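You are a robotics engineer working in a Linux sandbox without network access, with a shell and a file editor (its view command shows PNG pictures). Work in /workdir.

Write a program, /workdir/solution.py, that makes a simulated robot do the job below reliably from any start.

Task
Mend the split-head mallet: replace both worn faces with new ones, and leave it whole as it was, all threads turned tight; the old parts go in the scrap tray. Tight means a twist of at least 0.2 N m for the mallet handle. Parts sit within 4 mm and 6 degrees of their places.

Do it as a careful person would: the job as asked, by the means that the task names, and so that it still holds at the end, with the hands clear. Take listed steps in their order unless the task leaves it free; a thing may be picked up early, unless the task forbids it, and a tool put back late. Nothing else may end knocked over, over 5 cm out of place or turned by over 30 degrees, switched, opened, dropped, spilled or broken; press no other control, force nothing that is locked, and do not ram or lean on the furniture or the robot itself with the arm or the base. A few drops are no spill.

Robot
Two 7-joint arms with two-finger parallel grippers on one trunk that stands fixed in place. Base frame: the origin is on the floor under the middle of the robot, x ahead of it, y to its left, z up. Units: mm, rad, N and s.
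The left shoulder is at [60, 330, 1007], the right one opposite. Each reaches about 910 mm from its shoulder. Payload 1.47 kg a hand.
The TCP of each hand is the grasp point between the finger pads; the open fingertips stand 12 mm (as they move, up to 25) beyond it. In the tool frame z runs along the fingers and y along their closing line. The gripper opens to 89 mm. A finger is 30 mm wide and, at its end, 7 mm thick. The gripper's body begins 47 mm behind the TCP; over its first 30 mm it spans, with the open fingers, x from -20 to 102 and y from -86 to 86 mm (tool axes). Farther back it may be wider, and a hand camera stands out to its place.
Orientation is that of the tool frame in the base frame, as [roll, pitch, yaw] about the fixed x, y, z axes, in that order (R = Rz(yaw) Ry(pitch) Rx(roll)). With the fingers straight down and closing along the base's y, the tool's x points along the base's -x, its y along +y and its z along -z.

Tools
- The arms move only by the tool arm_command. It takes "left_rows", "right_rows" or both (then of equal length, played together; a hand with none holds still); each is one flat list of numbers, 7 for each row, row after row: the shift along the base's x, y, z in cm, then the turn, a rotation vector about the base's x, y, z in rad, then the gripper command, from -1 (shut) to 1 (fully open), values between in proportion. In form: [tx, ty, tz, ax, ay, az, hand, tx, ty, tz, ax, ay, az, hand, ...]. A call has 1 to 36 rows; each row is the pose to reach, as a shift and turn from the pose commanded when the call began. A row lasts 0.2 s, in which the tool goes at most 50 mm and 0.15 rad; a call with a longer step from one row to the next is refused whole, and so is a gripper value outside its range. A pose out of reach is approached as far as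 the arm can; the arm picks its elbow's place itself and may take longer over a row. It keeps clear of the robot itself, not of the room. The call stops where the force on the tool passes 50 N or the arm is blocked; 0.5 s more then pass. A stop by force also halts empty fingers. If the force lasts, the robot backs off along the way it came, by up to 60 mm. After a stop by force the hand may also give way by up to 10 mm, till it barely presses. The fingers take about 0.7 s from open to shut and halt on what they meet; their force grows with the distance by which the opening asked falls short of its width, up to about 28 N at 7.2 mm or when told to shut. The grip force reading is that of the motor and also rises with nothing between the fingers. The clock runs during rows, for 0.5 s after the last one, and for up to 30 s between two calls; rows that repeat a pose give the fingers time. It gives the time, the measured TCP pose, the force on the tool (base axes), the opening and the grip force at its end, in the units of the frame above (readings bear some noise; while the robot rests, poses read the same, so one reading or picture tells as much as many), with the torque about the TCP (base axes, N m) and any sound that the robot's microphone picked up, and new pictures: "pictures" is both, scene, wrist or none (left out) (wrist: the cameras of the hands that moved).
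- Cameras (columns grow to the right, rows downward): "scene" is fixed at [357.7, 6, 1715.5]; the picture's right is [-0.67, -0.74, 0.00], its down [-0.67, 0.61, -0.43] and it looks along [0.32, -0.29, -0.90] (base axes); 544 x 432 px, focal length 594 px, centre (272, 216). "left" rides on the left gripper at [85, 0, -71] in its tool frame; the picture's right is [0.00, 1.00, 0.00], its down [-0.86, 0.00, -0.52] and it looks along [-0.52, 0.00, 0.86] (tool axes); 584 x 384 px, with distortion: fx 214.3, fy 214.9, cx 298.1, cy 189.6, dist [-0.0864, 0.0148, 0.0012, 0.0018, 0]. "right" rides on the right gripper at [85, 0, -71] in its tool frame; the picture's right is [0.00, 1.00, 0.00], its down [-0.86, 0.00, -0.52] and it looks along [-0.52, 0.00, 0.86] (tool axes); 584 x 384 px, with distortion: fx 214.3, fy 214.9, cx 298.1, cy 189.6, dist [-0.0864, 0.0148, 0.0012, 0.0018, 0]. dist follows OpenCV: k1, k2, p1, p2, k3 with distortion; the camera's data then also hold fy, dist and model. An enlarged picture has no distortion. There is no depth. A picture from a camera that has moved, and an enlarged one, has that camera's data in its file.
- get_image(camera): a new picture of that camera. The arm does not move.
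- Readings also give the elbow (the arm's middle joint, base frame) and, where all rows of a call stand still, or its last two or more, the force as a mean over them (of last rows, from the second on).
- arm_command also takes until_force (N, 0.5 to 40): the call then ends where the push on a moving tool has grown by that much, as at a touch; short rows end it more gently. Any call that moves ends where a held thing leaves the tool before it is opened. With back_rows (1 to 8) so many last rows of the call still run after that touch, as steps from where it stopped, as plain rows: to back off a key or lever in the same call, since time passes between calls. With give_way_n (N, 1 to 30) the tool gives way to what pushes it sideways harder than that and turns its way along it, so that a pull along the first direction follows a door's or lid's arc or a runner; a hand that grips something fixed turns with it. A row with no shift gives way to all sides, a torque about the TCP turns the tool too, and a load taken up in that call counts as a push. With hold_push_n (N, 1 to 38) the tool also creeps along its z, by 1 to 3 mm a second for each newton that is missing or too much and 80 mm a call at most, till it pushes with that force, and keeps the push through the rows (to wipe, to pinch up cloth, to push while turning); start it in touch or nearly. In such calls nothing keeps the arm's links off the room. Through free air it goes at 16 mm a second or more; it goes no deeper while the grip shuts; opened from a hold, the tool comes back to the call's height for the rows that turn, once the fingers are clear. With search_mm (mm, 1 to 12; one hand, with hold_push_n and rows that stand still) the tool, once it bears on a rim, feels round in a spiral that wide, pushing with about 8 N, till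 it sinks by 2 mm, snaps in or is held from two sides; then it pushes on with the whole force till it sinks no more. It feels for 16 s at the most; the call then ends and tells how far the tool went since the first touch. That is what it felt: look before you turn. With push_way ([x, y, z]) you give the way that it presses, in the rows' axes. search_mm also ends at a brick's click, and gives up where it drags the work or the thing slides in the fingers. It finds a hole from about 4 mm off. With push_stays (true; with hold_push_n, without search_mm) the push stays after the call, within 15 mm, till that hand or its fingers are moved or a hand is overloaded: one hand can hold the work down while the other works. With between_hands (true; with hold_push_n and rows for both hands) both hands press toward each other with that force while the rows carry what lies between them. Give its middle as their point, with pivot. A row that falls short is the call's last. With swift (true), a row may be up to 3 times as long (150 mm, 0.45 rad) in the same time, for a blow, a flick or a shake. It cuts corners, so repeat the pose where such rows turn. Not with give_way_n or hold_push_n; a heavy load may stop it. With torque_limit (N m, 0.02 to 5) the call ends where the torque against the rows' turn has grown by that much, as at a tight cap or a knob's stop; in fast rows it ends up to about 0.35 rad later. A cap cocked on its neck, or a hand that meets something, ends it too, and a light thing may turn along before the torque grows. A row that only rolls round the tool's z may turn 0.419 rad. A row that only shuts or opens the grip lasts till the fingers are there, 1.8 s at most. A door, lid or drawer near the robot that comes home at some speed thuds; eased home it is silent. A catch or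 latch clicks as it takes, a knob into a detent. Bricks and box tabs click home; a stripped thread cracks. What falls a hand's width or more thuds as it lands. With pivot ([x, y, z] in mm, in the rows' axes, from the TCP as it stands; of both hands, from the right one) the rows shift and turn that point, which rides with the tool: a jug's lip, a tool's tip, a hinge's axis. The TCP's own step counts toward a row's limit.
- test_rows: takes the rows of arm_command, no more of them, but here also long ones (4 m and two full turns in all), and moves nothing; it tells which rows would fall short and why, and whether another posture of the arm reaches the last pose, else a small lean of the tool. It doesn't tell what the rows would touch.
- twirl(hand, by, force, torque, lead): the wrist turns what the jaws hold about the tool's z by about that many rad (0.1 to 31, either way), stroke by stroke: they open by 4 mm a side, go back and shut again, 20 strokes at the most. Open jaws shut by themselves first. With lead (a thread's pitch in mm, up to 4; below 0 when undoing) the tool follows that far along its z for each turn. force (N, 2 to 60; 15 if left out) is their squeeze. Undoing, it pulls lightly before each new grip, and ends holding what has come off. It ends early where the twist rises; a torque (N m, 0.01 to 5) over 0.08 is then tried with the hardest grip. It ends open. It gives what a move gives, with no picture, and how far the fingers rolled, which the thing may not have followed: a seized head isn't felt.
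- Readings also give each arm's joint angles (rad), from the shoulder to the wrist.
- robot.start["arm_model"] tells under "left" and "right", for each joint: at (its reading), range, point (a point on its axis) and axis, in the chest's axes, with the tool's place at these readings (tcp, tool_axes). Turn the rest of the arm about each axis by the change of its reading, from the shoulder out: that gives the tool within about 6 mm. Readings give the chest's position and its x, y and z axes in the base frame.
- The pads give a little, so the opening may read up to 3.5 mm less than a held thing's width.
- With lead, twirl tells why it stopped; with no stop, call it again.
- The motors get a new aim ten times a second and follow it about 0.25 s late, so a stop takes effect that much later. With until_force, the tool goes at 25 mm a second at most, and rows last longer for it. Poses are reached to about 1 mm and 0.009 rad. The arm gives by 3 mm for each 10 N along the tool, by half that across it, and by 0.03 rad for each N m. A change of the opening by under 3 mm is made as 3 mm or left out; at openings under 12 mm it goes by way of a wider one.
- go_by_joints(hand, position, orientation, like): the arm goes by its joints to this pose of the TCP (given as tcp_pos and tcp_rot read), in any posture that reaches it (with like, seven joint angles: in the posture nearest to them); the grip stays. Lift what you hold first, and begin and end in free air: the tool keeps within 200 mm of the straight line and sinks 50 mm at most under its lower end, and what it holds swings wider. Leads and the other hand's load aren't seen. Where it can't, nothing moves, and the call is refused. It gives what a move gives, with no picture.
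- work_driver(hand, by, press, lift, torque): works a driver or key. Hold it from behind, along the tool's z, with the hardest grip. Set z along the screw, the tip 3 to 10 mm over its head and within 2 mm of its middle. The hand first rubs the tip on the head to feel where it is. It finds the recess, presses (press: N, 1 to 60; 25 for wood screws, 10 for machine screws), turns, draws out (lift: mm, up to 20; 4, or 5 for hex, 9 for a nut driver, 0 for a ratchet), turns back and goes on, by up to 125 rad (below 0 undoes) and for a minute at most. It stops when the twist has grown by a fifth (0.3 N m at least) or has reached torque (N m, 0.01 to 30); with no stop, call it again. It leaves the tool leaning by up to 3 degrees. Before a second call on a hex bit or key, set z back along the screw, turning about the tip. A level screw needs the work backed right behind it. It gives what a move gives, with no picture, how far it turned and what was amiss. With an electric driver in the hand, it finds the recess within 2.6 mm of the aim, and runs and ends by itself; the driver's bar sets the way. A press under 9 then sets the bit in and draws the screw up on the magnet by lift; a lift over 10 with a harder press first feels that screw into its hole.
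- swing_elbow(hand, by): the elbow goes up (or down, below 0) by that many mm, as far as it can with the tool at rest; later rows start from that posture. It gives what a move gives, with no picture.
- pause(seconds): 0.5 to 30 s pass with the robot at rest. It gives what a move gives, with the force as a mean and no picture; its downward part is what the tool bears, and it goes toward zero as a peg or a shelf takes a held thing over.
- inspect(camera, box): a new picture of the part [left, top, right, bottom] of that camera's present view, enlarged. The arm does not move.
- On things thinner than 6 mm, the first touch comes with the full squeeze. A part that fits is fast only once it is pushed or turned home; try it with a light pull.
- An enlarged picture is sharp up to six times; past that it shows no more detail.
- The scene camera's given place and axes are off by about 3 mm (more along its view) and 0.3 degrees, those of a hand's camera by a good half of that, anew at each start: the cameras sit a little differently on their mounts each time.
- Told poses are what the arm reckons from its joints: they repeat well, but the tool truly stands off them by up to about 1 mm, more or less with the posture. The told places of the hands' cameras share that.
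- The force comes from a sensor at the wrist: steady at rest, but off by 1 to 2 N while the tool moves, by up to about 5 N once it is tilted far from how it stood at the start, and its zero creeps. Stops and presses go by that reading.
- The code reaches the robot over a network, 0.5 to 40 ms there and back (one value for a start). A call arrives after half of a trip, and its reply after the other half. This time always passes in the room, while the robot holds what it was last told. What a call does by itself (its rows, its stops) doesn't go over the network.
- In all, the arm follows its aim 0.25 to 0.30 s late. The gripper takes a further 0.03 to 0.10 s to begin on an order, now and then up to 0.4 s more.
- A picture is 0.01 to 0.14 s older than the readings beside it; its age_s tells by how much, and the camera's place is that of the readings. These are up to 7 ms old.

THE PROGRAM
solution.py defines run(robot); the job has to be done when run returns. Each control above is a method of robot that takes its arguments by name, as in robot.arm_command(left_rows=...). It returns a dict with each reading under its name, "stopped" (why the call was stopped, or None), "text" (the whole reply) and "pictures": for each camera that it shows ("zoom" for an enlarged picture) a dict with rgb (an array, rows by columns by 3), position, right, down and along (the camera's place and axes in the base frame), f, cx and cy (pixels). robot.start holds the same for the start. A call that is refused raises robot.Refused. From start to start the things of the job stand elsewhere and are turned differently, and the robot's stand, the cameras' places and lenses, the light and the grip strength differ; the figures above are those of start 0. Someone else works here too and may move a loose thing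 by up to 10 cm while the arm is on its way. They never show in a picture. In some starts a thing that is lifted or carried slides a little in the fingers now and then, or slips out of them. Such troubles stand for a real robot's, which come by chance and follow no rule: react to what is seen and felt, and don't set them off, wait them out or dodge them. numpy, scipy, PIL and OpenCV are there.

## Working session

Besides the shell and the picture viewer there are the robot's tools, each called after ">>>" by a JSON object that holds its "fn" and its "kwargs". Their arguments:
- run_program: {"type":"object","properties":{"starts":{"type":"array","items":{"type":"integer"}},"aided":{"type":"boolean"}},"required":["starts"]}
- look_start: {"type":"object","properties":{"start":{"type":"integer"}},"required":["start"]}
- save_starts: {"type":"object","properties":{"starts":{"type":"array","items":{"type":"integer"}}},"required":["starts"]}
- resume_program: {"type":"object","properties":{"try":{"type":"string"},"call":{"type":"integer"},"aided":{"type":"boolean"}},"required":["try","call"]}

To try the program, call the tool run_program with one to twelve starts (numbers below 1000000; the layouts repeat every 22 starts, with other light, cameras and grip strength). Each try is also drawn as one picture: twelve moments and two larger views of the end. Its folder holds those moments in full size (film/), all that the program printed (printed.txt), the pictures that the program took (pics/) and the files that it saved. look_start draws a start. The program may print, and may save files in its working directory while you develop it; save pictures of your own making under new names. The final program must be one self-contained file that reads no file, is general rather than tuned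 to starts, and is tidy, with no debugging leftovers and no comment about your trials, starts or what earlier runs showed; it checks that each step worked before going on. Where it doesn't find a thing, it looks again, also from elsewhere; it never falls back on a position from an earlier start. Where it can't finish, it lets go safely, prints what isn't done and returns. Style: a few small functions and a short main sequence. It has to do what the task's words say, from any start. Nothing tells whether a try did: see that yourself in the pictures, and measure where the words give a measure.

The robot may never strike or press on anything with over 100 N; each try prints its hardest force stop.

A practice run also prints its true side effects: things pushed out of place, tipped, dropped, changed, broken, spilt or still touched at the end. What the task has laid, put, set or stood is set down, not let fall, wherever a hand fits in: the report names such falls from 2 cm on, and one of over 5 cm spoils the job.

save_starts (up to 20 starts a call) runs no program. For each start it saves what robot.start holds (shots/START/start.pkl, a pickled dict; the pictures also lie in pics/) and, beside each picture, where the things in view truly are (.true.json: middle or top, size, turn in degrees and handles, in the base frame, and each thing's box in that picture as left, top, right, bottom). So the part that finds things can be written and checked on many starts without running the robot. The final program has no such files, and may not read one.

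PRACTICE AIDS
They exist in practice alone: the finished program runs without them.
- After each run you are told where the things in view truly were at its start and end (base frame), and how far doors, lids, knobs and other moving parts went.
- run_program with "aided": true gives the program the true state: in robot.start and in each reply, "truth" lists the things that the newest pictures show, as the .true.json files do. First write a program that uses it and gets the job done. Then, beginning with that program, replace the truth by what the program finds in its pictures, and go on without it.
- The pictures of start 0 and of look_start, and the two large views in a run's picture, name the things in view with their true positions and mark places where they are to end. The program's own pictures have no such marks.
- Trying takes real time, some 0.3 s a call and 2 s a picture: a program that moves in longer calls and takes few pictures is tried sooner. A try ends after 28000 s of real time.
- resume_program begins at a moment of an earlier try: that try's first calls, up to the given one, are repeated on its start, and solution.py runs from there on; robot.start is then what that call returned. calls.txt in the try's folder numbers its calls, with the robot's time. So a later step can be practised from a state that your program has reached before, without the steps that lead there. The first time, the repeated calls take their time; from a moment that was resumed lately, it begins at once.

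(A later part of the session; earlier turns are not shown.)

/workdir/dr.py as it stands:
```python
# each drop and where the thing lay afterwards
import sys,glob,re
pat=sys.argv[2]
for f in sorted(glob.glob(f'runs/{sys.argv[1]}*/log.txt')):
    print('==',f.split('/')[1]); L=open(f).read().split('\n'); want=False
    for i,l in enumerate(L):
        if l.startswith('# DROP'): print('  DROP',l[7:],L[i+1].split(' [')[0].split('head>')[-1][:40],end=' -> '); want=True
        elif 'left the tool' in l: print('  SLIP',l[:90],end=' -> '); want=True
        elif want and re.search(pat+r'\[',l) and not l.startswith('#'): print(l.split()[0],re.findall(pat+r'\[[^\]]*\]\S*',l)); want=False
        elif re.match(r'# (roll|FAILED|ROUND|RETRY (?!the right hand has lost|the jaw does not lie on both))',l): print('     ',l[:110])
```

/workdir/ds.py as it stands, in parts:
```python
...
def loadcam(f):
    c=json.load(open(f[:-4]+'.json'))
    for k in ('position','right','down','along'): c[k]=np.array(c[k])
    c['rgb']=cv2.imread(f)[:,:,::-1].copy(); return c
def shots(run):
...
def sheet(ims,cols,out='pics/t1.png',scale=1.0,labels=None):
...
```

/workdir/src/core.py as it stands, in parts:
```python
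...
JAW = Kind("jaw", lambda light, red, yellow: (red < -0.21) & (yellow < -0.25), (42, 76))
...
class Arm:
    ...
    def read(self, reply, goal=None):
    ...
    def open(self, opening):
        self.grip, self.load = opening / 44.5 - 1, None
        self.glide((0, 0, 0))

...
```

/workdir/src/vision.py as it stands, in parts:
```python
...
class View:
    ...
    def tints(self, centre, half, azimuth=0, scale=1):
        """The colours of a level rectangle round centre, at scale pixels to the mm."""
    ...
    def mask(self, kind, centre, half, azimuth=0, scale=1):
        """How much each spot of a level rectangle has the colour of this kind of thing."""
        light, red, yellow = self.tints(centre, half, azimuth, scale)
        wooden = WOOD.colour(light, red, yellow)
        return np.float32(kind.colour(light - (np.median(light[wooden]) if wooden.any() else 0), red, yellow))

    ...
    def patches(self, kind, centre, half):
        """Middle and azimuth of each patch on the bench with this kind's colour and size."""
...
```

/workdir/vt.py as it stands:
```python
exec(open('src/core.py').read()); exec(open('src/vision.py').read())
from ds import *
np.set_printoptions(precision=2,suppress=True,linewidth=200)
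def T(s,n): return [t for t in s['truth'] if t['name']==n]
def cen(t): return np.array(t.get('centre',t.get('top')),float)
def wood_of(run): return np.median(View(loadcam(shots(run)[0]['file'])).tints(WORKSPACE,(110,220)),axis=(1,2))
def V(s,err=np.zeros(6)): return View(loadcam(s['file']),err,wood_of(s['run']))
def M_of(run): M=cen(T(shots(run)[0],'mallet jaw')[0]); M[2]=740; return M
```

>>> {"fn": "run_program", "kwargs": {"starts": [124,125,126,127,128,129,130,131], "aided": true}}

```text
start 124: the program ran to its end; ended at 496 s after 294 calls; force stops 0; side effects: sm jaw on the floor; panel door leaf is still touched; sm handle is still touched; pressed on panel door leaf with the arm or base; picture: runs/029_start124/film.png
truly, at the start (base frame, mm): new face middle [723.0, -236.0, 757.0], turned 57.0 degrees; new face middle [735.0, -407.0, 757.0], turned 164.0 degrees; mallet jaw middle [705.0, -130.0, 793.0], turned -90.0 degrees; mallet handle middle [705.0, -130.0, 917.0], turned -90.0 degrees; worn face middle [705.0, -95.0, 776.0], turned -177.0 degrees; worn face middle [705.0, -165.0, 776.0], turned -165.0 degrees; scrap top [626.0, 18.0, 744.0], turned -97.0 degrees; scrap tray middle [626.0, 18.0, 753.0], turned -97.0 degrees
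truly, at the end (base frame, mm): new face middle [723.0, -236.0, 757.0], turned 57.0 degrees; new face middle [735.0, -407.0, 757.0], turned 164.0 degrees; mallet jaw middle [191.0, -391.0, 16.0], turned -115.0 degrees; mallet handle middle [636.0, -283.0, 925.0], turned 59.0 degrees; worn face middle [705.0, -91.0, 776.0], turned -147.0 degrees; worn face middle [706.0, -165.0, 776.0], turned -179.0 degrees; scrap top [626.0, 18.0, 744.0], turned -97.0 degrees; mallet crown middle [706.0, -130.0, 787.0], turned -89.0 degrees; mallet leaflet middle [847.0, -131.0, 890.0], turned -90.0 degrees; nail set middle [684.0, 216.0, 756.0], turned -90.0 degrees; green curved claw hammer middle [690.0, 314.0, 751.0], turned -90.0 degrees; scrap tray middle [626.0, 18.0, 753.0], turned -97.0 degrees; yellow tack hammer middle [678.0, 448.0, 748.0], turned -90.0 degrees; hammer peg middle [622.0, 561.0, 782.0], turned -90.0 degrees; hammer peg middle [664.0, 561.0, 782.0], turned -90.0 degrees; hammer peg middle [706.0, 561.0, 782.0], turned -90.0 degrees
Mishap: again.
Mishap: the right hand has lost its part.
Mishap: the jaw is not to be seen.
Mishap: the jaw is not to be seen.
Mishap: the jaw is not to be seen.
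Mishap: the jaw is not to be seen.
Mishap: the jaw is not to be seen.
Mishap: the jaw is not to be seen.
Mishap: the jaw is not to be seen.
Mishap: the jaw is not to be seen.
Stopped, as the head could not be put together. Not done: renewing the faces and closing the head; screwing the handle on tight.

start 125: the program ran to its end; ended at 624 s after 383 calls; force stops 0; side effects: none; picture: runs/029_start125/film.png
truly, at the start (base frame, mm): new face middle [803.0, -429.0, 757.0], turned 45.0 degrees; new face middle [663.0, -405.0, 757.0], turned -19.0 degrees; mallet jaw middle [705.0, -130.0, 793.0], turned -90.0 degrees; mallet handle middle [705.0, -130.0, 917.0], turned -90.0 degrees; worn face middle [705.0, -95.0, 776.0], turned -177.0 degrees; worn face middle [705.0, -165.0, 776.0], turned -165.0 degrees; scrap top [608.0, 60.0, 744.0], turned -90.0 degrees
truly, at the end (base frame, mm): new face middle [803.0, -429.0, 757.0], turned 45.0 degrees; new face middle [663.0, -405.0, 757.0], turned -19.0 degrees; mallet jaw middle [36.0, -221.0, 65.0], turned 25.0 degrees; mallet handle middle [705.0, -130.0, 923.0], turned 156.0 degrees; worn face middle [706.0, -94.0, 776.0], turned 178.0 degrees; worn face middle [704.0, -166.0, 776.0], turned -1.0 degrees; scrap top [608.0, 60.0, 744.0], turned -90.0 degrees; mallet crown middle [705.0, -130.0, 787.0], turned -91.0 degrees; nail set middle [684.0, 216.0, 756.0], turned -90.0 degrees; mallet leaflet middle [843.0, -173.0, 890.0], turned -90.0 degrees; scrap tray middle [608.0, 60.0, 753.0], turned -90.0 degrees; green curved claw hammer middle [690.0, 314.0, 751.0], turned -90.0 degrees; yellow tack hammer middle [678.0, 448.0, 748.0], turned -90.0 degrees; hammer peg middle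 [622.0, 561.0, 782.0], turned -90.0 degrees; hammer peg middle [664.0, 561.0, 782.0], turned -90.0 degrees; hammer peg middle [706.0, 561.0, 782.0], turned -90.0 degrees
Mishap: again.
Mishap: again.
Mishap: the right hand has lost its part.
Mishap: the jaw is not to be seen.
Mishap: the jaw is not to be seen.
Mishap: the jaw is not to be seen.
Mishap: the jaw is not to be seen.
Mishap: the jaw is not to be seen.
Mishap: the jaw is not to be seen.
Mishap: the jaw is not to be seen.
Stopped, as the head could not be put together. Not done: renewing the faces and closing the head; screwing the handle on tight.

start 126: the program ran to its end; ended at 498 s after 284 calls; force stops 0; side effects: sm jaw on the floor; picture: runs/029_start126/film.png
truly, at the start (base frame, mm): new face middle [835.0, -383.0, 757.0], turned 126.0 degrees; new face middle [759.0, -368.0, 757.0], turned -4.0 degrees; mallet jaw middle [705.0, -130.0, 793.0], turned -90.0 degrees; mallet handle middle [705.0, -130.0, 917.0], turned -90.0 degrees; worn face middle [705.0, -95.0, 776.0], turned -177.0 degrees; worn face middle [705.0, -165.0, 776.0], turned -165.0 degrees; scrap top [660.0, 47.0, 744.0], turned -11.0 degrees
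truly, at the end (base frame, mm): new face middle [835.0, -383.0, 757.0], turned 126.0 degrees; new face middle [759.0, -368.0, 757.0], turned -4.0 degrees; mallet jaw middle [178.0, -280.0, 16.0], turned 125.0 degrees; mallet handle middle [705.0, -130.0, 923.0], turned 100.0 degrees; worn face middle [706.0, -90.0, 776.0], turned -113.0 degrees; worn face middle [704.0, -166.0, 776.0], turned 178.0 degrees; scrap top [660.0, 47.0, 744.0], turned -11.0 degrees; mallet crown middle [705.0, -130.0, 787.0], turned -91.0 degrees; nail set middle [684.0, 216.0, 756.0], turned -90.0 degrees; mallet leaflet middle [848.0, -122.0, 890.0], turned -90.0 degrees; scrap tray middle [660.0, 47.0, 753.0], turned -11.0 degrees; green curved claw hammer middle [690.0, 314.0, 751.0], turned -90.0 degrees; yellow tack hammer middle [678.0, 448.0, 748.0], turned -90.0 degrees; hammer peg middle [622.0, 561.0, 782.0], turned -90.0 degrees; hammer peg middle [664.0, 561.0, 782.0], turned -90.0 degrees; hammer peg middle [706.0, 561.0, 782.0], turned -90.0 degrees
Mishap: the right hand has lost its part.
Mishap: the right hand has lost its part.
Mishap: the jaw is not to be seen.
Mishap: the jaw is not to be seen.
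Mishap: the jaw is not to be seen.
Mishap: the jaw is not to be seen.
Mishap: the jaw is not to be seen.
Mishap: the jaw is not to be seen.
Mishap: the jaw is not to be seen.
Mishap: the jaw is not to be seen.
Stopped, as the head could not be put together. Not done: renewing the faces and closing the head; screwing the handle on tight.

start 127: the program ran to its end; ended at 616 s after 328 calls; force stops 0; side effects: none; picture: runs/029_start127/film.png
truly, at the start (base frame, mm): new face middle [614.0, -359.0, 757.0], turned -70.0 degrees; new face middle [740.0, -408.0, 757.0], turned -11.0 degrees; mallet jaw middle [705.0, -130.0, 793.0], turned -90.0 degrees; mallet handle middle [705.0, -130.0, 917.0], turned -90.0 degrees; worn face middle [705.0, -95.0, 776.0], turned -177.0 degrees; worn face middle [705.0, -165.0, 776.0], turned -165.0 degrees; scrap top [679.0, 42.0, 744.0], turned -66.0 degrees
truly, at the end (base frame, mm): new face middle [614.0, -359.0, 757.0], turned -70.0 degrees; new face middle [740.0, -408.0, 757.0], turned -11.0 degrees; mallet jaw middle [704.0, -131.0, 793.0], turned 90.0 degrees; mallet handle middle [704.0, -130.0, 923.0], turned 149.0 degrees; worn face middle [705.0, -95.0, 776.0], turned -1.0 degrees; worn face middle [704.0, -166.0, 776.0], turned -1.0 degrees; scrap top [679.0, 42.0, 744.0], turned -66.0 degrees; mallet crown middle [704.0, -130.0, 787.0], turned -91.0 degrees; mallet leaflet middle [836.0, -154.0, 890.0], turned -90.0 degrees; nail set middle [684.0, 216.0, 756.0], turned -90.0 degrees; scrap tray middle [679.0, 42.0, 753.0], turned -66.0 degrees; green curved claw hammer middle [690.0, 314.0, 751.0], turned -90.0 degrees; yellow tack hammer middle [678.0, 448.0, 748.0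], turned -90.0 degrees; hammer peg middle [622.0, 561.0, 782.0], turned -90.0 degrees; hammer peg middle [664.0, 561.0, 782.0], turned -90.0 degrees; hammer peg middle [706.0, 561.0, 782.0], turned -90.0 degrees
Mishap: the right hand has lost its part.
Mishap: the right hand has lost its part.
Mishap: the right hand has lost its part.
Mishap: the right hand has not gripped its part.
Mishap: the right hand has lost its part.
Stopped, as all done. Not done: renewing the faces and closing the head; screwing the handle on tight.

start 128: the program ran to its end; ended at 564 s after 365 calls; force stops 0; side effects: none; picture: runs/029_start128/film.png
truly, at the start (base frame, mm): new face middle [601.0, -361.0, 757.0], turned -149.0 degrees; new face middle [657.0, -227.0, 757.0], turned 148.0 degrees; mallet jaw middle [705.0, -130.0, 793.0], turned -90.0 degrees; mallet handle middle [705.0, -130.0, 917.0], turned -90.0 degrees; worn face middle [705.0, -95.0, 776.0], turned -177.0 degrees; worn face middle [705.0, -165.0, 776.0], turned -165.0 degrees; scrap top [632.0, 62.0, 744.0], turned -106.0 degrees
truly, at the end (base frame, mm): new face middle [601.0, -361.0, 757.0], turned -149.0 degrees; new face middle [663.0, -231.0, 757.0], turned 148.0 degrees; mallet jaw middle [676.0, -318.0, 759.0], turned 15.0 degrees; mallet handle middle [705.0, -130.0, 923.0], turned 155.0 degrees; worn face middle [706.0, -94.0, 776.0], turned -2.0 degrees; worn face middle [704.0, -166.0, 776.0], turned -7.0 degrees; scrap top [632.0, 62.0, 744.0], turned -106.0 degrees; mallet crown middle [705.0, -130.0, 787.0], turned -91.0 degrees; mallet leaflet middle [822.0, -100.0, 890.0], turned -90.0 degrees; nail set middle [684.0, 216.0, 756.0], turned -90.0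 degrees; scrap tray middle [632.0, 62.0, 753.0], turned -106.0 degrees; green curved claw hammer middle [690.0, 314.0, 751.0], turned -90.0 degrees; yellow tack hammer middle [678.0, 448.0, 748.0], turned -90.0 degrees; hammer peg middle [622.0, 561.0, 782.0], turned -90.0 degrees; hammer peg middle [664.0, 561.0, 782.0], turned -90.0 degrees; hammer peg middle [706.0, 561.0, 782.0], turned -90.0 degrees
Mishap: the right hand has lost its part.
Mishap: the jaw is not to be seen.
Mishap: the jaw is not to be seen.
Mishap: the jaw is not to be seen.
Mishap: the jaw is not to be seen.
Mishap: the jaw is not to be seen.
Mishap: the jaw is not to be seen.
Mishap: the jaw is not to be seen.
Mishap: the jaw is not to be seen.
Mishap: the jaw is not to be seen.
Stopped, as the head could not be put together. Not done: renewing the faces and closing the head; screwing the handle on tight.

start 129: the program ran to its end; ended at 595 s after 345 calls; force stops 0; side effects: none; picture: runs/029_start129/film.png
truly, at the start (base frame, mm): new face middle [717.0, -343.0, 757.0], turned -141.0 degrees; new face middle [622.0, -268.0, 757.0], turned 177.0 degrees; mallet jaw middle [705.0, -180.0, 793.0], turned -90.0 degrees; mallet handle middle [705.0, -180.0, 917.0], turned -90.0 degrees; worn face middle [705.0, -145.0, 776.0], turned -177.0 degrees; worn face middle [705.0, -215.0, 776.0], turned -165.0 degrees; scrap top [648.0, -8.0, 744.0], turned -125.0 degrees
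truly, at the end (base frame, mm): new face middle [717.0, -343.0, 757.0], turned -141.0 degrees; new face middle [622.0, -266.0, 757.0], turned 177.0 degrees; mallet jaw middle [706.0, -180.0, 793.0], turned 89.0 degrees; mallet handle middle [705.0, -180.0, 923.0], turned 157.0 degrees; worn face middle [706.0, -145.0, 776.0], turned -1.0 degrees; worn face middle [705.0, -216.0, 776.0], turned -177.0 degrees; scrap top [648.0, -8.0, 744.0], turned -125.0 degrees; mallet crown middle [705.0, -180.0, 787.0], turned -91.0 degrees; mallet leaflet middle [825.0, -140.0, 890.0], turned -91.0 degrees; nail set middle [684.0, 166.0, 756.0], turned -90.0 degrees; scrap tray middle [648.0, -8.0, 753.0], turned -125.0 degrees; green curved claw hammer middle [690.0, 264.0, 751.0], turned -90.0 degrees; hammer peg middle [622.0, 511.0, 782.0], turned -90.0 degrees; yellow tack hammer middle [678.0, 398.0, 748.0], turned -90.0 degrees; hammer peg middle [664.0, 511.0, 782.0], turned -90.0 degrees; hammer peg middle [706.0, 511.0, 782.0], turned -90.0 degrees
Mishap: the right hand has lost its part.
Mishap: the jaw is not to be seen.
Mishap: the jaw is not to be seen.
Mishap: the right hand has lost its part.
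Mishap: the right hand has lost its part.
Stopped, as all done. Not done: renewing the faces and closing the head; screwing the handle on tight.

start 130: the program ran to its end; ended at 517 s after 304 calls; force stops 0; side effects: sm jaw on the floor; picture: runs/029_start130/film.png
truly, at the start (base frame, mm): new face middle [642.0, -210.0, 757.0], turned 51.0 degrees; new face middle [732.0, -286.0, 757.0], turned 45.0 degrees; mallet jaw middle [705.0, -130.0, 793.0], turned -90.0 degrees; mallet handle middle [705.0, -130.0, 917.0], turned -90.0 degrees; worn face middle [705.0, -95.0, 776.0], turned -177.0 degrees; worn face middle [705.0, -165.0, 776.0], turned -165.0 degrees; scrap top [700.0, 57.0, 744.0], turned -88.0 degrees
truly, at the end (base frame, mm): new face middle [642.0, -210.0, 757.0], turned 51.0 degrees; new face middle [732.0, -286.0, 757.0], turned 45.0 degrees; mallet jaw middle [249.0, 242.0, 19.0], turned 153.0 degrees; mallet handle middle [705.0, -130.0, 923.0], turned 146.0 degrees; worn face middle [706.0, -95.0, 776.0], turned 180.0 degrees; worn face middle [705.0, -166.0, 776.0], turned 179.0 degrees; scrap top [700.0, 57.0, 744.0], turned -88.0 degrees; mallet crown middle [705.0, -130.0, 787.0], turned -90.0 degrees; nail set middle [684.0, 216.0, 756.0], turned -90.0 degrees; mallet leaflet middle [838.0, -45.0, 890.0], turned -92.0 degrees; green curved claw hammer middle [690.0, 314.0, 751.0], turned -90.0 degrees; scrap tray middle [700.0, 57.0, 753.0], turned -88.0 degrees; yellow tack hammer middle [678.0, 448.0, 748.0], turned -90.0 degrees; hammer peg middle [622.0, 561.0, 782.0], turned -90.0 degrees; hammer peg middle [664.0, 561.0, 782.0], turned -90.0 degrees; hammer peg middle [706.0, 561.0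, 782.0], turned -90.0 degrees
Mishap: again.
Mishap: the right hand has lost its part.
Mishap: the jaw is not to be seen.
Mishap: the jaw is not to be seen.
Mishap: the jaw is not to be seen.
Mishap: the jaw is not to be seen.
Mishap: the jaw is not to be seen.
Mishap: the jaw is not to be seen.
Mishap: the jaw is not to be seen.
Mishap: the jaw is not to be seen.
Stopped, as the head could not be put together. Not done: renewing the faces and closing the head; screwing the handle on tight.

start 131: the program ran to its end; ended at 633 s after 365 calls; force stops 0; side effects: none; picture: runs/029_start131/film.png
truly, at the start (base frame, mm): new face middle [751.0, -499.0, 757.0], turned -128.0 degrees; new face middle [683.0, -466.0, 757.0], turned -165.0 degrees; mallet jaw middle [705.0, -230.0, 793.0], turned -90.0 degrees; mallet handle middle [705.0, -230.0, 917.0], turned -90.0 degrees; worn face middle [705.0, -195.0, 776.0], turned -177.0 degrees; worn face middle [705.0, -265.0, 776.0], turned -165.0 degrees; scrap top [674.0, -22.0, 744.0], turned -98.0 degrees; scrap tray middle [674.0, -22.0, 753.0], turned -98.0 degrees; nail set middle [684.0, 116.0, 756.0], turned -90.0 degrees
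truly, at the end (base frame, mm): new face middle [751.0, -499.0, 757.0], turned -128.0 degrees; new face middle [683.0, -466.0, 757.0], turned -165.0 degrees; mallet jaw middle [212.0, -109.0, 64.0], turned -171.0 degrees; mallet handle middle [704.0, -230.0, 923.0], turned 156.0 degrees; worn face middle [705.0, -195.0, 776.0], turned 178.0 degrees; worn face middle [704.0, -266.0, 776.0], turned 0.0 degrees; scrap top [674.0, -22.0, 744.0], turned -98.0 degrees; mallet crown middle [704.0, -230.0, 787.0], turned -90.0 degrees; mallet leaflet middle [837.0, -235.0, 890.0], turned -88.0 degrees; hammer peg middle [622.0, 461.0, 782.0], turned -90.0 degrees; nail set middle [684.0, 116.0, 756.0], turned -90.0 degrees; hammer peg middle [664.0, 461.0, 782.0], turned -90.0 degrees; green curved claw hammer middle [690.0, 214.0, 751.0], turned -90.0 degrees; yellow tack hammer middle [678.0, 348.0, 748.0], turned -90.0 degrees; hammer peg middle [622.0, 509.0, 782.0], turned -90.0 degrees; hammer peg middle [706.0, 461.0, 782.0], turned -90.0 degrees
Mishap: the right hand has lost its part.
Mishap: again.
Mishap: the right hand has lost its part.
Mishap: the jaw is not to be seen.
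Mishap: the jaw is not to be seen.
Mishap: the jaw is not to be seen.
Mishap: the jaw is not to be seen.
Mishap: the jaw is not to be seen.
Mishap: the jaw is not to be seen.
Mishap: the jaw is not to be seen.
Stopped, as the head could not be put together. Not done: renewing the faces and closing the head; screwing the handle on tight.
```

```bash
cd /workdir && python dr.py 029 jaw | grep -v "is not to be seen\|RETRY again" | cut -c1-170; tail -12 runs/029_start124/log.txt | sed 's/run>//' | cut -c1-200
```

```text
== 029_start124
  DROP 1 3 [ 680.57 -129.4   880.28] park_jaw>set_down>travel>move>_gl -> 102 ['jaw[191, -391, 16]/-115/180']
      # FAILED the head could not be put together
== 029_start125
  DROP 2 3 [ 655.37 -132.43  879.44] park_jaw>set_down>travel>move>_gl -> 144 ['jaw[36, -221, 65]/25/110']
      # FAILED the head could not be put together
== 029_start126
  DROP 0 3 [ 704.79 -130.97  881.63] park_jaw>set_down>travel>move>_gl -> 61 ['jaw[705, -130, 793]/-89/2']
  DROP 2 3 [ 653.95 -130.91  881.66] park_jaw>set_down>travel>move>_gl -> 75 ['jaw[178, -280, 16]/125/180']
      # FAILED the head could not be put together
== 029_start127
  DROP 0 3 [ 626.41 -129.12  879.24] fit_jaw>fit_jaw>move>_gl -> 80 ['jaw[628, -133, 758]/-102/4']
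  DROP 8 9 [ 627.9 -132.6  869.7] park_jaw>take_loose_jaw>pluck>move>_gl -> 102 ['jaw[604, -123, 760]/-82/165']
      # roll 188.13 0.97 0.84 False 41.0 0 [-55, -5, 9, 9]
      # roll 90.0 0.88 0.93 False 76.0 60 [23, 51, -59, 26]
      # roll -80.54 0.23 0.9 False 76.0 60 [63, 54, 39, -59]
  DROP 9 10 [ 631.88 -283.71  869.98] park_jaw>take_loose_jaw>pluck>move>_gl -> 198 ['jaw[633, -283, 757]/-170/0']
      # RETRY the right hand has not gripped its part
  DROP 9 10 [ 699.77 -302.12  869.96] park_jaw>take_loose_jaw>pluck>move>_gl -> 244 ['jaw[701, -302, 757]/-179/0']
      # FAILED all done
== 029_start128
  DROP 1 3 [ 680.3  -129.53  879.71] park_jaw>set_down>travel>move>_gl -> 60 ['jaw[541, -159, 756]/-174/180']
      # roll 95.49 0.96 0.87 False 76.0 60 [2, 2, -54, 0]
      # FAILED the head could not be put together
== 029_start129
  DROP 1 3 [ 679.97 -181.    878.97] park_jaw>set_down>travel>move>_gl -> 60 ['jaw[591, -167, 759]/1/180']
      # roll 90.0 0.95 0.96 False 76.0 60 [10, 10, -51, -5]
      # roll -83.37 0.19 0.9 False 76.0 60 [48, 48, 48, -57]
  DROP 9 10 [ 634.83 -365.95  869.61] park_jaw>take_loose_jaw>pluck>move>_gl -> 226 ['jaw[638, -368, 757]/-174/0']
  DROP 9 10 [ 637.53 -368.59  869.65] park_jaw>take_loose_jaw>pluck>move>_gl -> 253 ['jaw[636, -373, 757]/-169/0']
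      # FAILED all done
== 029_start130
  DROP 2 3 [ 654.99 -130.64  879.59] park_jaw>set_down>travel>move>_gl -> 102 ['jaw[249, 242, 19]/153/109']
      # FAILED the head could not be put together
== 029_start131
  DROP 9 10 [ 626.57 -231.    869.68] fit_jaw>fit_jaw>take_loose_jaw>pluck>mov -> 79 ['jaw[631, -229, 759]/-89/109']
      # roll 172.57 0.67 0.31 False 76.0 0 [-51, 2, -8, -8]
      # roll 109.65 0.45 0.3 False 76.0 60 [50, 58, -40, 42]
  DROP 2 3 [ 653.4  -231.48  879.12] park_jaw>set_down>travel>move>_gl -> 192 ['jaw[212, -109, 64]/-172/113']
      # FAILED the head could not be put together
285 487s r let_go>set_on_stud>stand_handle>touch>_gl [635.8, -289.2, 928.1] az150 F [0.0, -0.4, 0.5] o 27.5 q [-0.1, 0.4, 0.3, 1.6, -0.1, 1.1, -2.5] ose now lies on the row's line, as far along as the
# length 188.0
286 489s r let_go>set_on_stud>move>_gl [635.4, -289.6, 1012.4] az150 F [0.5, -0.4, -1.0] o 27.5 q [-0.1, 0.4, 0.3, 1.5, -0.1, 1.3, -2.5] 
287 490s r let_go>set_on_stud>ferrule>look>rest [635.4, -289.5, 1012.6] az150 F [0.2, -0.4, -0.9] o 27.5 q [-0.1, 0.4, 0.3, 1.5, -0.1, 1.3, -2.5] 
288 inspect r set_on_stud>ferrule>look handle[636, -289, 932]/57/1
# ferrule [   1.39    1.34 -153.5 ] 0.86 [0. 0. 0.] to stud [ -68.86 -158.93  119.  ]
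289 492s r let_go>set_on_stud>move>_gl [634.3, -289.1, 1013.8] az150 F [0.4, -0.2, -1.0] o 27.5 q [-0.1, 0.4, 0.3, 1.4, -0.1, 1.3, -2.5] 
290 493s r let_go>set_on_stud>move>_gl [632.9, -286.2, 1012.0] az150 F [0.2, -0.3, -0.7] o 27.5 q [-0.5, 0.5, 0.8, 1.4, -0.3, 1.4, -2.3] mething outside); the commanded pose is now the measured one
291 494s r let_go>stand_handle>move>_gl [632.4, -285.5, 1005.2] az150 F [0.2, -0.4, -0.9] o 27.5 q [-0.5, 0.5, 0.8, 1.5, -0.3, 1.4, -2.3] 
292 495s r let_go>stand_handle>swing>_gl [632.7, -286.0, 1006.1] az150 F [0.2, -0.4, -0.9] o 27.5 q [-0.5, 0.5, 0.8, 1.5, -0.3, 1.4, -2.3] 
293 496s r let_go>stand_handle>move>_gl [635.2, -282.1, 1006.0] az150 F [0.1, -0.4, -1.1] o 27.5 q [-0.5, 0.5, 0.8, 1.5, -0.3, 1.4, -2.3] 
294 496s r let_go>stand_handle>move>_gl [635.9, -283.1, 1005.1] az151 F [0.1, -0.4, -1.1] o 27.5 q [-0.5, 0.5, 0.8, 1.5, -0.3, 1.3, -2.4] 
```

```bash
cd /workdir && cat > sl.py <<'E'
# real slips: time since the grip, rise, and sideways travel
import glob,json,sys,numpy as np,os
tot=0
for f in sorted(glob.glob(f'runs/{sys.argv[1] if len(sys.argv)>1 else "0"}*/calls.jsonl')):
    R=[json.loads(l) for l in open(f)]; g=None; lifts=0; out=[]
    for i,r in enumerate(R):
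        if 'right_tcp_pos' not in r or r['call'] in('get_image','inspect'): continue
        h=r['hand']
        if 'grasp' in r['by'][-3:] and 'open' not in r['by'] and r[h+'_opening']>15: g=r; lifts+=1
        st=r.get('stopped') or ''
        if g is not None and g['hand']==h and 'left the tool' in st:
            d=np.array(r[h+'_tcp_pos'])-g[h+'_tcp_pos']
            out.append(f"lift#{lifts} {'>'.join(b for b in g['by'] if b not in('glide','_g','_gl','grasp','run','renew_head','pluck'))[-34:]} t={r['time_s']-g['time_s']:.1f} d={d.round()} in {r['by'][-4:-1]}"); g=None
    if lifts>2: tot+=1
    for o in out: print(f.split('/')[1][:12],o)
print(tot)
E
python sl.py | cut -c1-170
```

```text
018_start44 lift#3 park_jaw t=3.6 d=[-123.    0.   55.] in ['run', 'park_jaw', 'move']
018_start55 lift#4 scrap_face t=1.4 d=[-0.  2. 47.] in ['run', 'scrap_face', 'move']
021_start62 lift#7 take_new_face t=2.1 d=[  0.   0. 101.] in ['run', 'take_new_face', 'move']
021_start64 lift#4 scrap_face t=4.3 d=[-55.  92.  92.] in ['look_down', 'travel', 'move']
021_start75 lift#6 take_new_face t=4.7 d=[-39.  23. 186.] in ['run', 'take_new_face']
021_start76 lift#4 scrap_face t=1.4 d=[-1.  2. 50.] in ['run', 'scrap_face', 'move']
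022_start80 lift#3 park_jaw t=4.1 d=[-123.    0.   21.] in ['run', 'park_jaw', 'move']
024_start94 lift#3 park_jaw>take_jaw t=3.3 d=[-123.   -1.   57.] in ['set_down', 'travel', 'move']
025_start101 lift#12 fit_jaw>take_loose_jaw>take_jaw t=1.4 d=[-1. -0. 48.] in ['pluck', 'move', '_gl']
025_start94 lift#7 park_jaw>take_loose_jaw>take_jaw t=1.5 d=[-0.  0. 51.] in ['take_jaw', 'pluck', 'move']
025_start94 lift#10 fit_jaw>take_loose_jaw>take_jaw t=1.3 d=[-0.  1. 38.] in ['pluck', 'move', '_gl']
025_start94 lift#11 park_jaw>take_loose_jaw>take_jaw t=1.5 d=[ 0.  0. 49.] in ['pluck', 'move', '_gl']
025_start99 lift#12 park_jaw>take_loose_jaw>take_jaw t=1.8 d=[ 0.  1. 58.] in ['pluck', 'move', '_gl']
026_start103 lift#9 park_jaw>take_loose_jaw>shift_jaw t=2.7 d=[-0.  1. 99.] in ['pluck', 'move', '_gl']
026_start103 lift#11 park_jaw>take_loose_jaw>shift_jaw t=11.8 d=[ 3. 39. 37.] in ['set_down', 'move', '_gl']
026_start103 lift#16 park_jaw>take_loose_jaw t=1.4 d=[-0.  0. 49.] in ['pluck', 'move', '_gl']
026_start103 lift#18 park_jaw>take_loose_jaw t=1.3 d=[ 0.  0. 41.] in ['take_loose_jaw', 'pluck', 'move']
026_start105 lift#4 fit_jaw>take_loose_jaw t=1.4 d=[ 0. -0. 48.] in ['take_loose_jaw', 'pluck', 'move']
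026_start108 lift#5 park_jaw>take_loose_jaw>shift_jaw t=5.5 d=[-36.  63. 211.] in ['travel', 'move', '_gl']
026_start108 lift#6 park_jaw>take_loose_jaw>shift_jaw t=2.8 d=[-0. -0. 98.] in ['pluck', 'move', '_gl']
027_start114 lift#5 ces>take_worn_face>take_from_crown t=0.0 d=[0. 0. 0.] in ['_g', 'grasp', '_gl']
028_start119 lift#8 _faces>take_new_face>take_standing t=2.2 d=[ -1.   0. 100.] in ['take_standing', 'move', '_gl']
72
```

```bash
cd /workdir && cat > el.py <<'E'
# least room of the right elbow at the wall, by step
import glob,json,sys,numpy as np,re,collections
best=collections.defaultdict(list)
for f in sorted(sum((glob.glob(f'runs/{a}*/calls.jsonl') for a in sys.argv[1:]),[])):
    m=re.search(r'# M \[ *(\S+) +(\S+)',open(f.replace('calls.jsonl','log.txt')).read())
    if not m: continue
    wall=float(m.group(2))-365; per={}
    for l in open(f):
        r=json.loads(l)
        if 'right_elbow' not in r or r['hand']!='right': continue
        by=[b for b in r['by'] if b not in('glide','_g','_gl','_bj','run','renew_head','move','touch','rest','look','open','grasp','travel','swing','by_joints','<genexpr>','spots')]
        k='>'.join(by[-2:]); per[k]=min(per.get(k,(999,)),(r['right_elbow'][1]-wall,f.split('/')[1][:12],r['n']))
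    for k,v in per.items(): best[k].append(v)
for k,v in sorted(best.items(),key=lambda kv:min(kv[1]))[:12]: print(k,[(round(a),b,n) for a,b,n in sorted(v)[:3]])
E
python el.py 021 024 028 029
```

```text
let_go>stand_handle [(114, '029_start124', 294)]
let_go>set_on_stud [(116, '029_start124', 290), (145, '029_start130', 289), (154, '029_start126', 262)]
take_loose_jaw>pluck [(116, '029_start127', 189), (159, '029_start131', 142), (167, '029_start129', 217)]
recover [(124, '029_start127', 194), (160, '029_start128', 111), (179, '029_start129', 222)]
take_new_face>take_standing [(141, '028_start116', 160), (148, '028_start122', 177), (161, '028_start123', 158)]
take_from_bench>pluck [(141, '028_start118', 213), (190, '028_start120', 225), (221, '028_start122', 143)]
take_new_face [(142, '021_start72', 105), (146, '021_start62', 105), (156, '021_start81', 105)]
take_new_face>ready [(142, '028_start116', 171), (161, '028_start123', 159), (180, '028_start122', 209)]
set_on_stud>stand_handle [(143, '029_start130', 284), (151, '029_start126', 260), (153, '029_start125', 328)]
 [(143, '028_start116', 146), (145, '028_start118', 239), (167, '021_start64', 7)]
set_on_stud>ferrule [(146, '029_start130', 287), (155, '029_start126', 263), (156, '029_start125', 330)]
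find>look_down [(147, '029_start124', 158), (149, '029_start125', 186), (153, '029_start127', 175)]
```

```bash
cd /workdir && awk '$1>=178 && $1<=195' runs/029_start127/log.txt | sed 's/renew_head>//;s/run>//;s/>_gl//' | cut -c1-170; echo; grep -n "# roll" -A40 runs/029_start128/log.txt | grep -v "inspect\|get_image\|rest" | sed 's/renew_head>//;s/run>//;s/>_gl//' | cut -c1-150 | head -16; python - <<'E'
from ds import *
S=[s for s in shots('029_start128') if s['n']>85 and s['n']<125]
print([(s['n'],s['by'][-22:]) for s in S])
sheet([loadcam(s['file'])['rgb'] for s in S[:4]],2,scale=0.8,labels=[s['n'] for s in S[:4]])
E
```

```text
178 407s r park_jaw>take_loose_jaw>find>spots>lookout>travel>move [589.1, -69.7, 1009.1] az0 F [0.3, 0.4, 0.1] o 85.5 q [-0.2, 0.2, 0.7, 1.9, -0.5, 0.8, 0.8] 
179 408s r park_jaw>take_loose_jaw>find>spots>lookout>look>rest [588.8, -69.3, 1009.2] az0 F [-0.1, 0.3, 0.2] o 85.5 q [-0.2, 0.2, 0.7, 1.9, -0.5, 0.8, 0.8] 
180 get_image r spots>lookout>look
181 410s r park_jaw>take_loose_jaw>find>look_down>travel>move [567.3, -280.2, 883.2] az5 F [0.2, 0.4, 0.2] o 85.5 q [-0.5, 0.1, 0.6, 2.3, -0.1, 0.5, 0.1] 
182 411s r park_jaw>take_loose_jaw>find>look_down>look>rest [568.2, -280.0, 883.4] az5 F [0.1, 0.2, 0.1] o 85.5 q [-0.5, 0.1, 0.6, 2.3, -0.1, 0.5, 0.1] 
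183 inspect r find>look_down>look
184 412s r park_jaw>take_loose_jaw>look>rest [568.2, -280.0, 883.4] az5 F [0.2, 0.3, 0.1] o 85.5 q [-0.5, 0.1, 0.6, 2.3, -0.1, 0.5, 0.1] 
185 inspect r park_jaw>take_loose_jaw>look
186 413s r park_jaw>take_loose_jaw>pluck>open [568.2, -280.1, 883.4] az6 F [-0.2, 0.5, 0.2] o 38.5 q [-0.5, 0.1, 0.6, 2.3, -0.1, 0.5, 0.1] 
187 414s r park_jaw>take_loose_jaw>pluck>travel>move [631.4, -283.8, 879.5] az10 F [0.6, 0.2, 0.2] o 38.5 q [-0.4, 0.5, 0.6, 1.7, -0.3, 1.0, 0.1] 
188 416s r park_jaw>take_loose_jaw>pluck>move [631.8, -283.8, 825.9] az10 F [0.2, 0.0, 0.3] o 38.5 q [-0.4, 0.6, 0.5, 1.8, -0.3, 0.9, 0.1] 
189 420s r park_jaw>take_loose_jaw>pluck>touch [631.3, -282.2, 787.9] az10 F [-0.2, 0.1, 0.4] o 38.5 q [-0.3, 0.6, 0.5, 1.8, -0.4, 0.8, 0.2] 
190 420s r park_jaw>take_loose_jaw>pluck>_g>grasp [631.3, -282.4, 786.8] az10 F [-0.9, 0.5, 1.0] o 28.1 q [-0.3, 0.6, 0.5, 1.8, -0.4, 0.8, 0.2] 
191 424s r park_jaw>take_loose_jaw>pluck>move [631.3, -283.9, 879.6] az10 F [0.4, 0.2, 0.3] o 41.4 q [-0.4, 0.5, 0.6, 1.7, -0.3, 1.0, 0.1] 
192 424s r park_jaw>take_loose_jaw>pluck>move [631.2, -283.9, 879.4] az10 F [0.5, 0.0, 0.1] o 41.4 q [-0.4, 0.5, 0.6, 1.7, -0.3, 1.0, 0.1] 
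193 426s r park_jaw>take_loose_jaw>pluck>move [631.2, -283.9, 879.4] az10 F [0.4, 0.1, 0.0] o 0.0 q [-0.4, 0.5, 0.6, 1.7, -0.3, 1.0, 0.1] 
194 427s r recover [631.4, -283.2, 909.3] az10 F [0.4, 0.2, -0.3] o 0.0 q [-0.4, 0.5, 0.6, 1.7, -0.3, 1.1, 0.1] 
195 428s r recover>ready>_bj>by_joints [608.8, -259.1, 939.9] az-0 F [0.6, 0.2, 0.3] o 0.0 q [0.1, 0.2, 0.0, 1.9, -0.0, 0.8, 0.2] 

80:# roll 95.49 0.96 0.87 False 76.0 60 [2, 2, -54, 0]
81-72 227s r park_jaw>take_loose_jaw>shift_jaw>pluck>open [481.2, -180.6, 884.2] az20 F [-0.3, 0.0, 0.1] o 88.8 q [0.3, -0.1, 0.0, 2.5, -0.0, 0.5, 0.0
82-73 230s r park_jaw>take_loose_jaw>shift_jaw>pluck>travel>move [542.2, -158.6, 880.1] az96 F [-0.7, -0.2, -0.3] o 88.8 q [0.3, 0.2, 0.0, 2.0, -0.0, 
83-74 231s r park_jaw>take_loose_jaw>shift_jaw>pluck>move [541.4, -158.5, 809.2] az95 F [0.2, 0.1, 0.5] o 88.8 q [0.3, 0.4, 0.0, 2.1, -0.0, 0.7, -1.3]
84-75 235s r park_jaw>take_loose_jaw>shift_jaw>pluck>touch [542.0, -158.4, 768.9] az95 F [0.0, 0.2, -0.3] o 88.8 q [0.3, 0.4, 0.0, 2.1, -0.0, 0.6, -1.
85-76 237s r park_jaw>take_loose_jaw>shift_jaw>pluck>_g>grasp [541.9, -158.4, 768.8] az95 F [0.1, 0.2, -0.2] o 76.0 q [0.3, 0.4, 0.0, 2.1, -0.0, 0.6, 
86-77 240s r park_jaw>take_loose_jaw>shift_jaw>pluck>move [540.8, -158.3, 880.1] az95 F [0.0, -0.2, -2.9] o 76.0 q [0.3, 0.2, 0.1, 2.0, -0.0, 0.9, -1.
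87-78 243s r take_loose_jaw>shift_jaw>put_aside>free_spot>lookout>travel>move [590.8, -259.7, 1009.7] az0 F [-0.6, 0.1, -2.9] o 76.0 q [0.2, -0.1, -0.
90-81 247s r park_jaw>take_loose_jaw>shift_jaw>put_aside>set_down>travel>move [675.3, -329.3, 879.7] az-80 F [-0.7, -0.1, -2.5] o 76.0 q [0.4, 0.7, -0
91-82 249s r park_jaw>take_loose_jaw>shift_jaw>put_aside>set_down>move [675.7, -329.7, 809.8] az-80 F [-0.2, 0.2, -2.2] o 76.0 q [0.4, 0.9, -0.1, 1.5,
92-83 254s r park_jaw>take_loose_jaw>shift_jaw>put_aside>set_down>touch [675.8, -329.4, 779.8] az-80 F [-0.3, 0.2, -1.2] o 76.0 q [0.4, 0.9, -0.1, 1.5
93-84 255s r park_jaw>take_loose_jaw>shift_jaw>put_aside>set_down>touch [675.9, -329.4, 780.0] az-80 F [0.1, 0.9, -0.3] o 76.0 q [0.4, 0.9, -0.1, 1.5,
94-# down [ 0.18 -0.11 10.45]
95-85 256s r park_jaw>take_loose_jaw>shift_jaw>put_aside>set_down>open [675.8, -329.8, 780.6] az-80 F [-0.2, 0.2, 1.2] o 85.5 q [0.4, 0.9, -0.1, 1.5, 
96-86 258s r park_jaw>take_loose_jaw>shift_jaw>put_aside>set_down>move [675.4, -329.9, 880.4] az-80 F [-0.5, 0.4, 0.3] o 86.0 q [0.4, 0.7, -0.1, 1.5, 
97-87 261s r park_jaw>take_loose_jaw>find>look_down>travel>move [569.6, -149.0, 884.0] az20 F [-0.1, -0.5, -0.2] o 86.0 q [-0.0, 0.2, 0.4, 2.2, -0.1, 
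[(89, 'aw>find>look_down>look'), (92, 'ind>spots>lookout>look'), (95, 'aw>find>look_down>look'), (98, 'ind>spots>lookout>look'), (101, 'aw>find>look_down>look'), (104, 'ind>spots>lookout>look'), (107, 'ind>spots>lookout>look'), (110, 'aw>find>look_down>look'), (115, 'nd_stud>look_down>look'), (118, 'aw>find>look_down>look'), (121, 'ind>spots>lookout>look'), (124, 'aw>find>look_down>look')]
```

View /workdir/pics/t1.png

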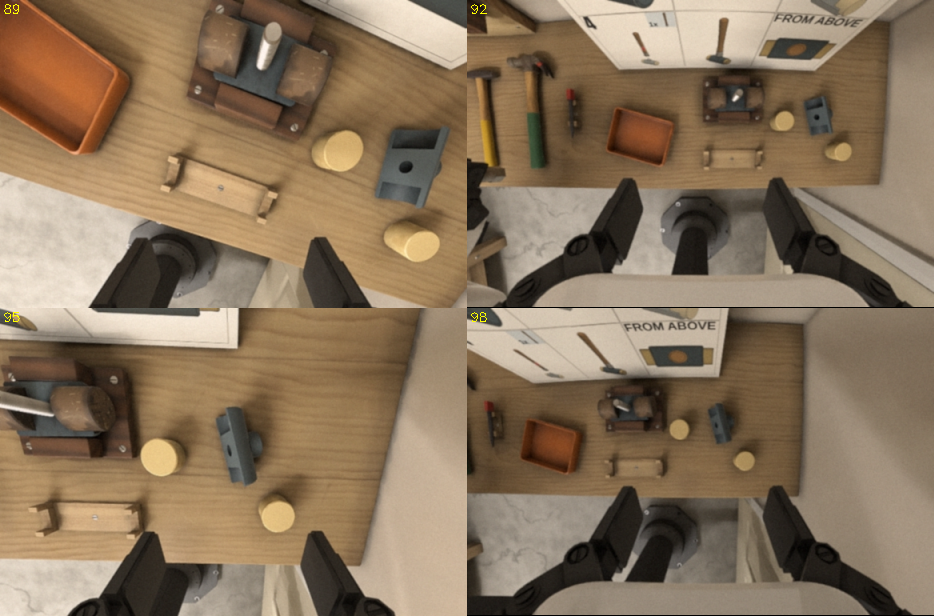

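```bash
cd /workdir && cat > e2.py <<'E'
from vt import *
ims=[]
for run,ns in (('029_start128',(95,101,110)),('029_start129',None)):
    S=shots(run)
    if ns is None:
        ns=[s['n'] for s in S if s['by'].endswith('find>look_down>look')][3:6]
    for n in ns:
        s=[x for x in S if x['n']==n][0]; v=V(s)
        J=T(s,'mallet jaw')
        if not J: continue
        c=cen(J[0]); c[2]=764
        m=v.mask(JAW,c,(60,60)); t=v.tints(c,(60,60))
        mm=cv2.morphologyEx(np.uint8(m),cv2.MORPH_OPEN,np.ones((3,3)))
        R=[np.sort(cv2.minAreaRect(k)[1]).round() for k in cv2.findContours(mm,cv2.RETR_EXTERNAL,cv2.CHAIN_APPROX_SIMPLE)[0]]
        print(run,n,J[0]['tilt'],c,R,[(p.round(),round(a)) for p,a in v.patches(JAW,c,130)])
        ims+=[m*255,np.clip(-t[1]*600,0,255),np.clip(-t[2]*500,0,255)]
sheet(ims,9,scale=1.0)
E
python e2.py
```

```text
029_start128 95 109 [ 676. -318.  764.] [array([25., 79.]), array([11., 17.])] []
029_start128 101 109 [ 676. -318.  764.] [array([24., 80.]), array([11., 17.])] []
029_start128 110 109 [ 676. -318.  764.] [array([24., 79.]), array([11., 17.])] []
029_start129 96 109 [ 628. -361.  764.] [array([24., 80.]), array([11., 19.])] []
029_start129 102 109 [ 628. -361.  764.] [array([23., 80.]), array([11., 18.])] []
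029_start129 111 109 [ 628. -361.  764.] [array([25., 79.]), array([11., 19.])] []
```

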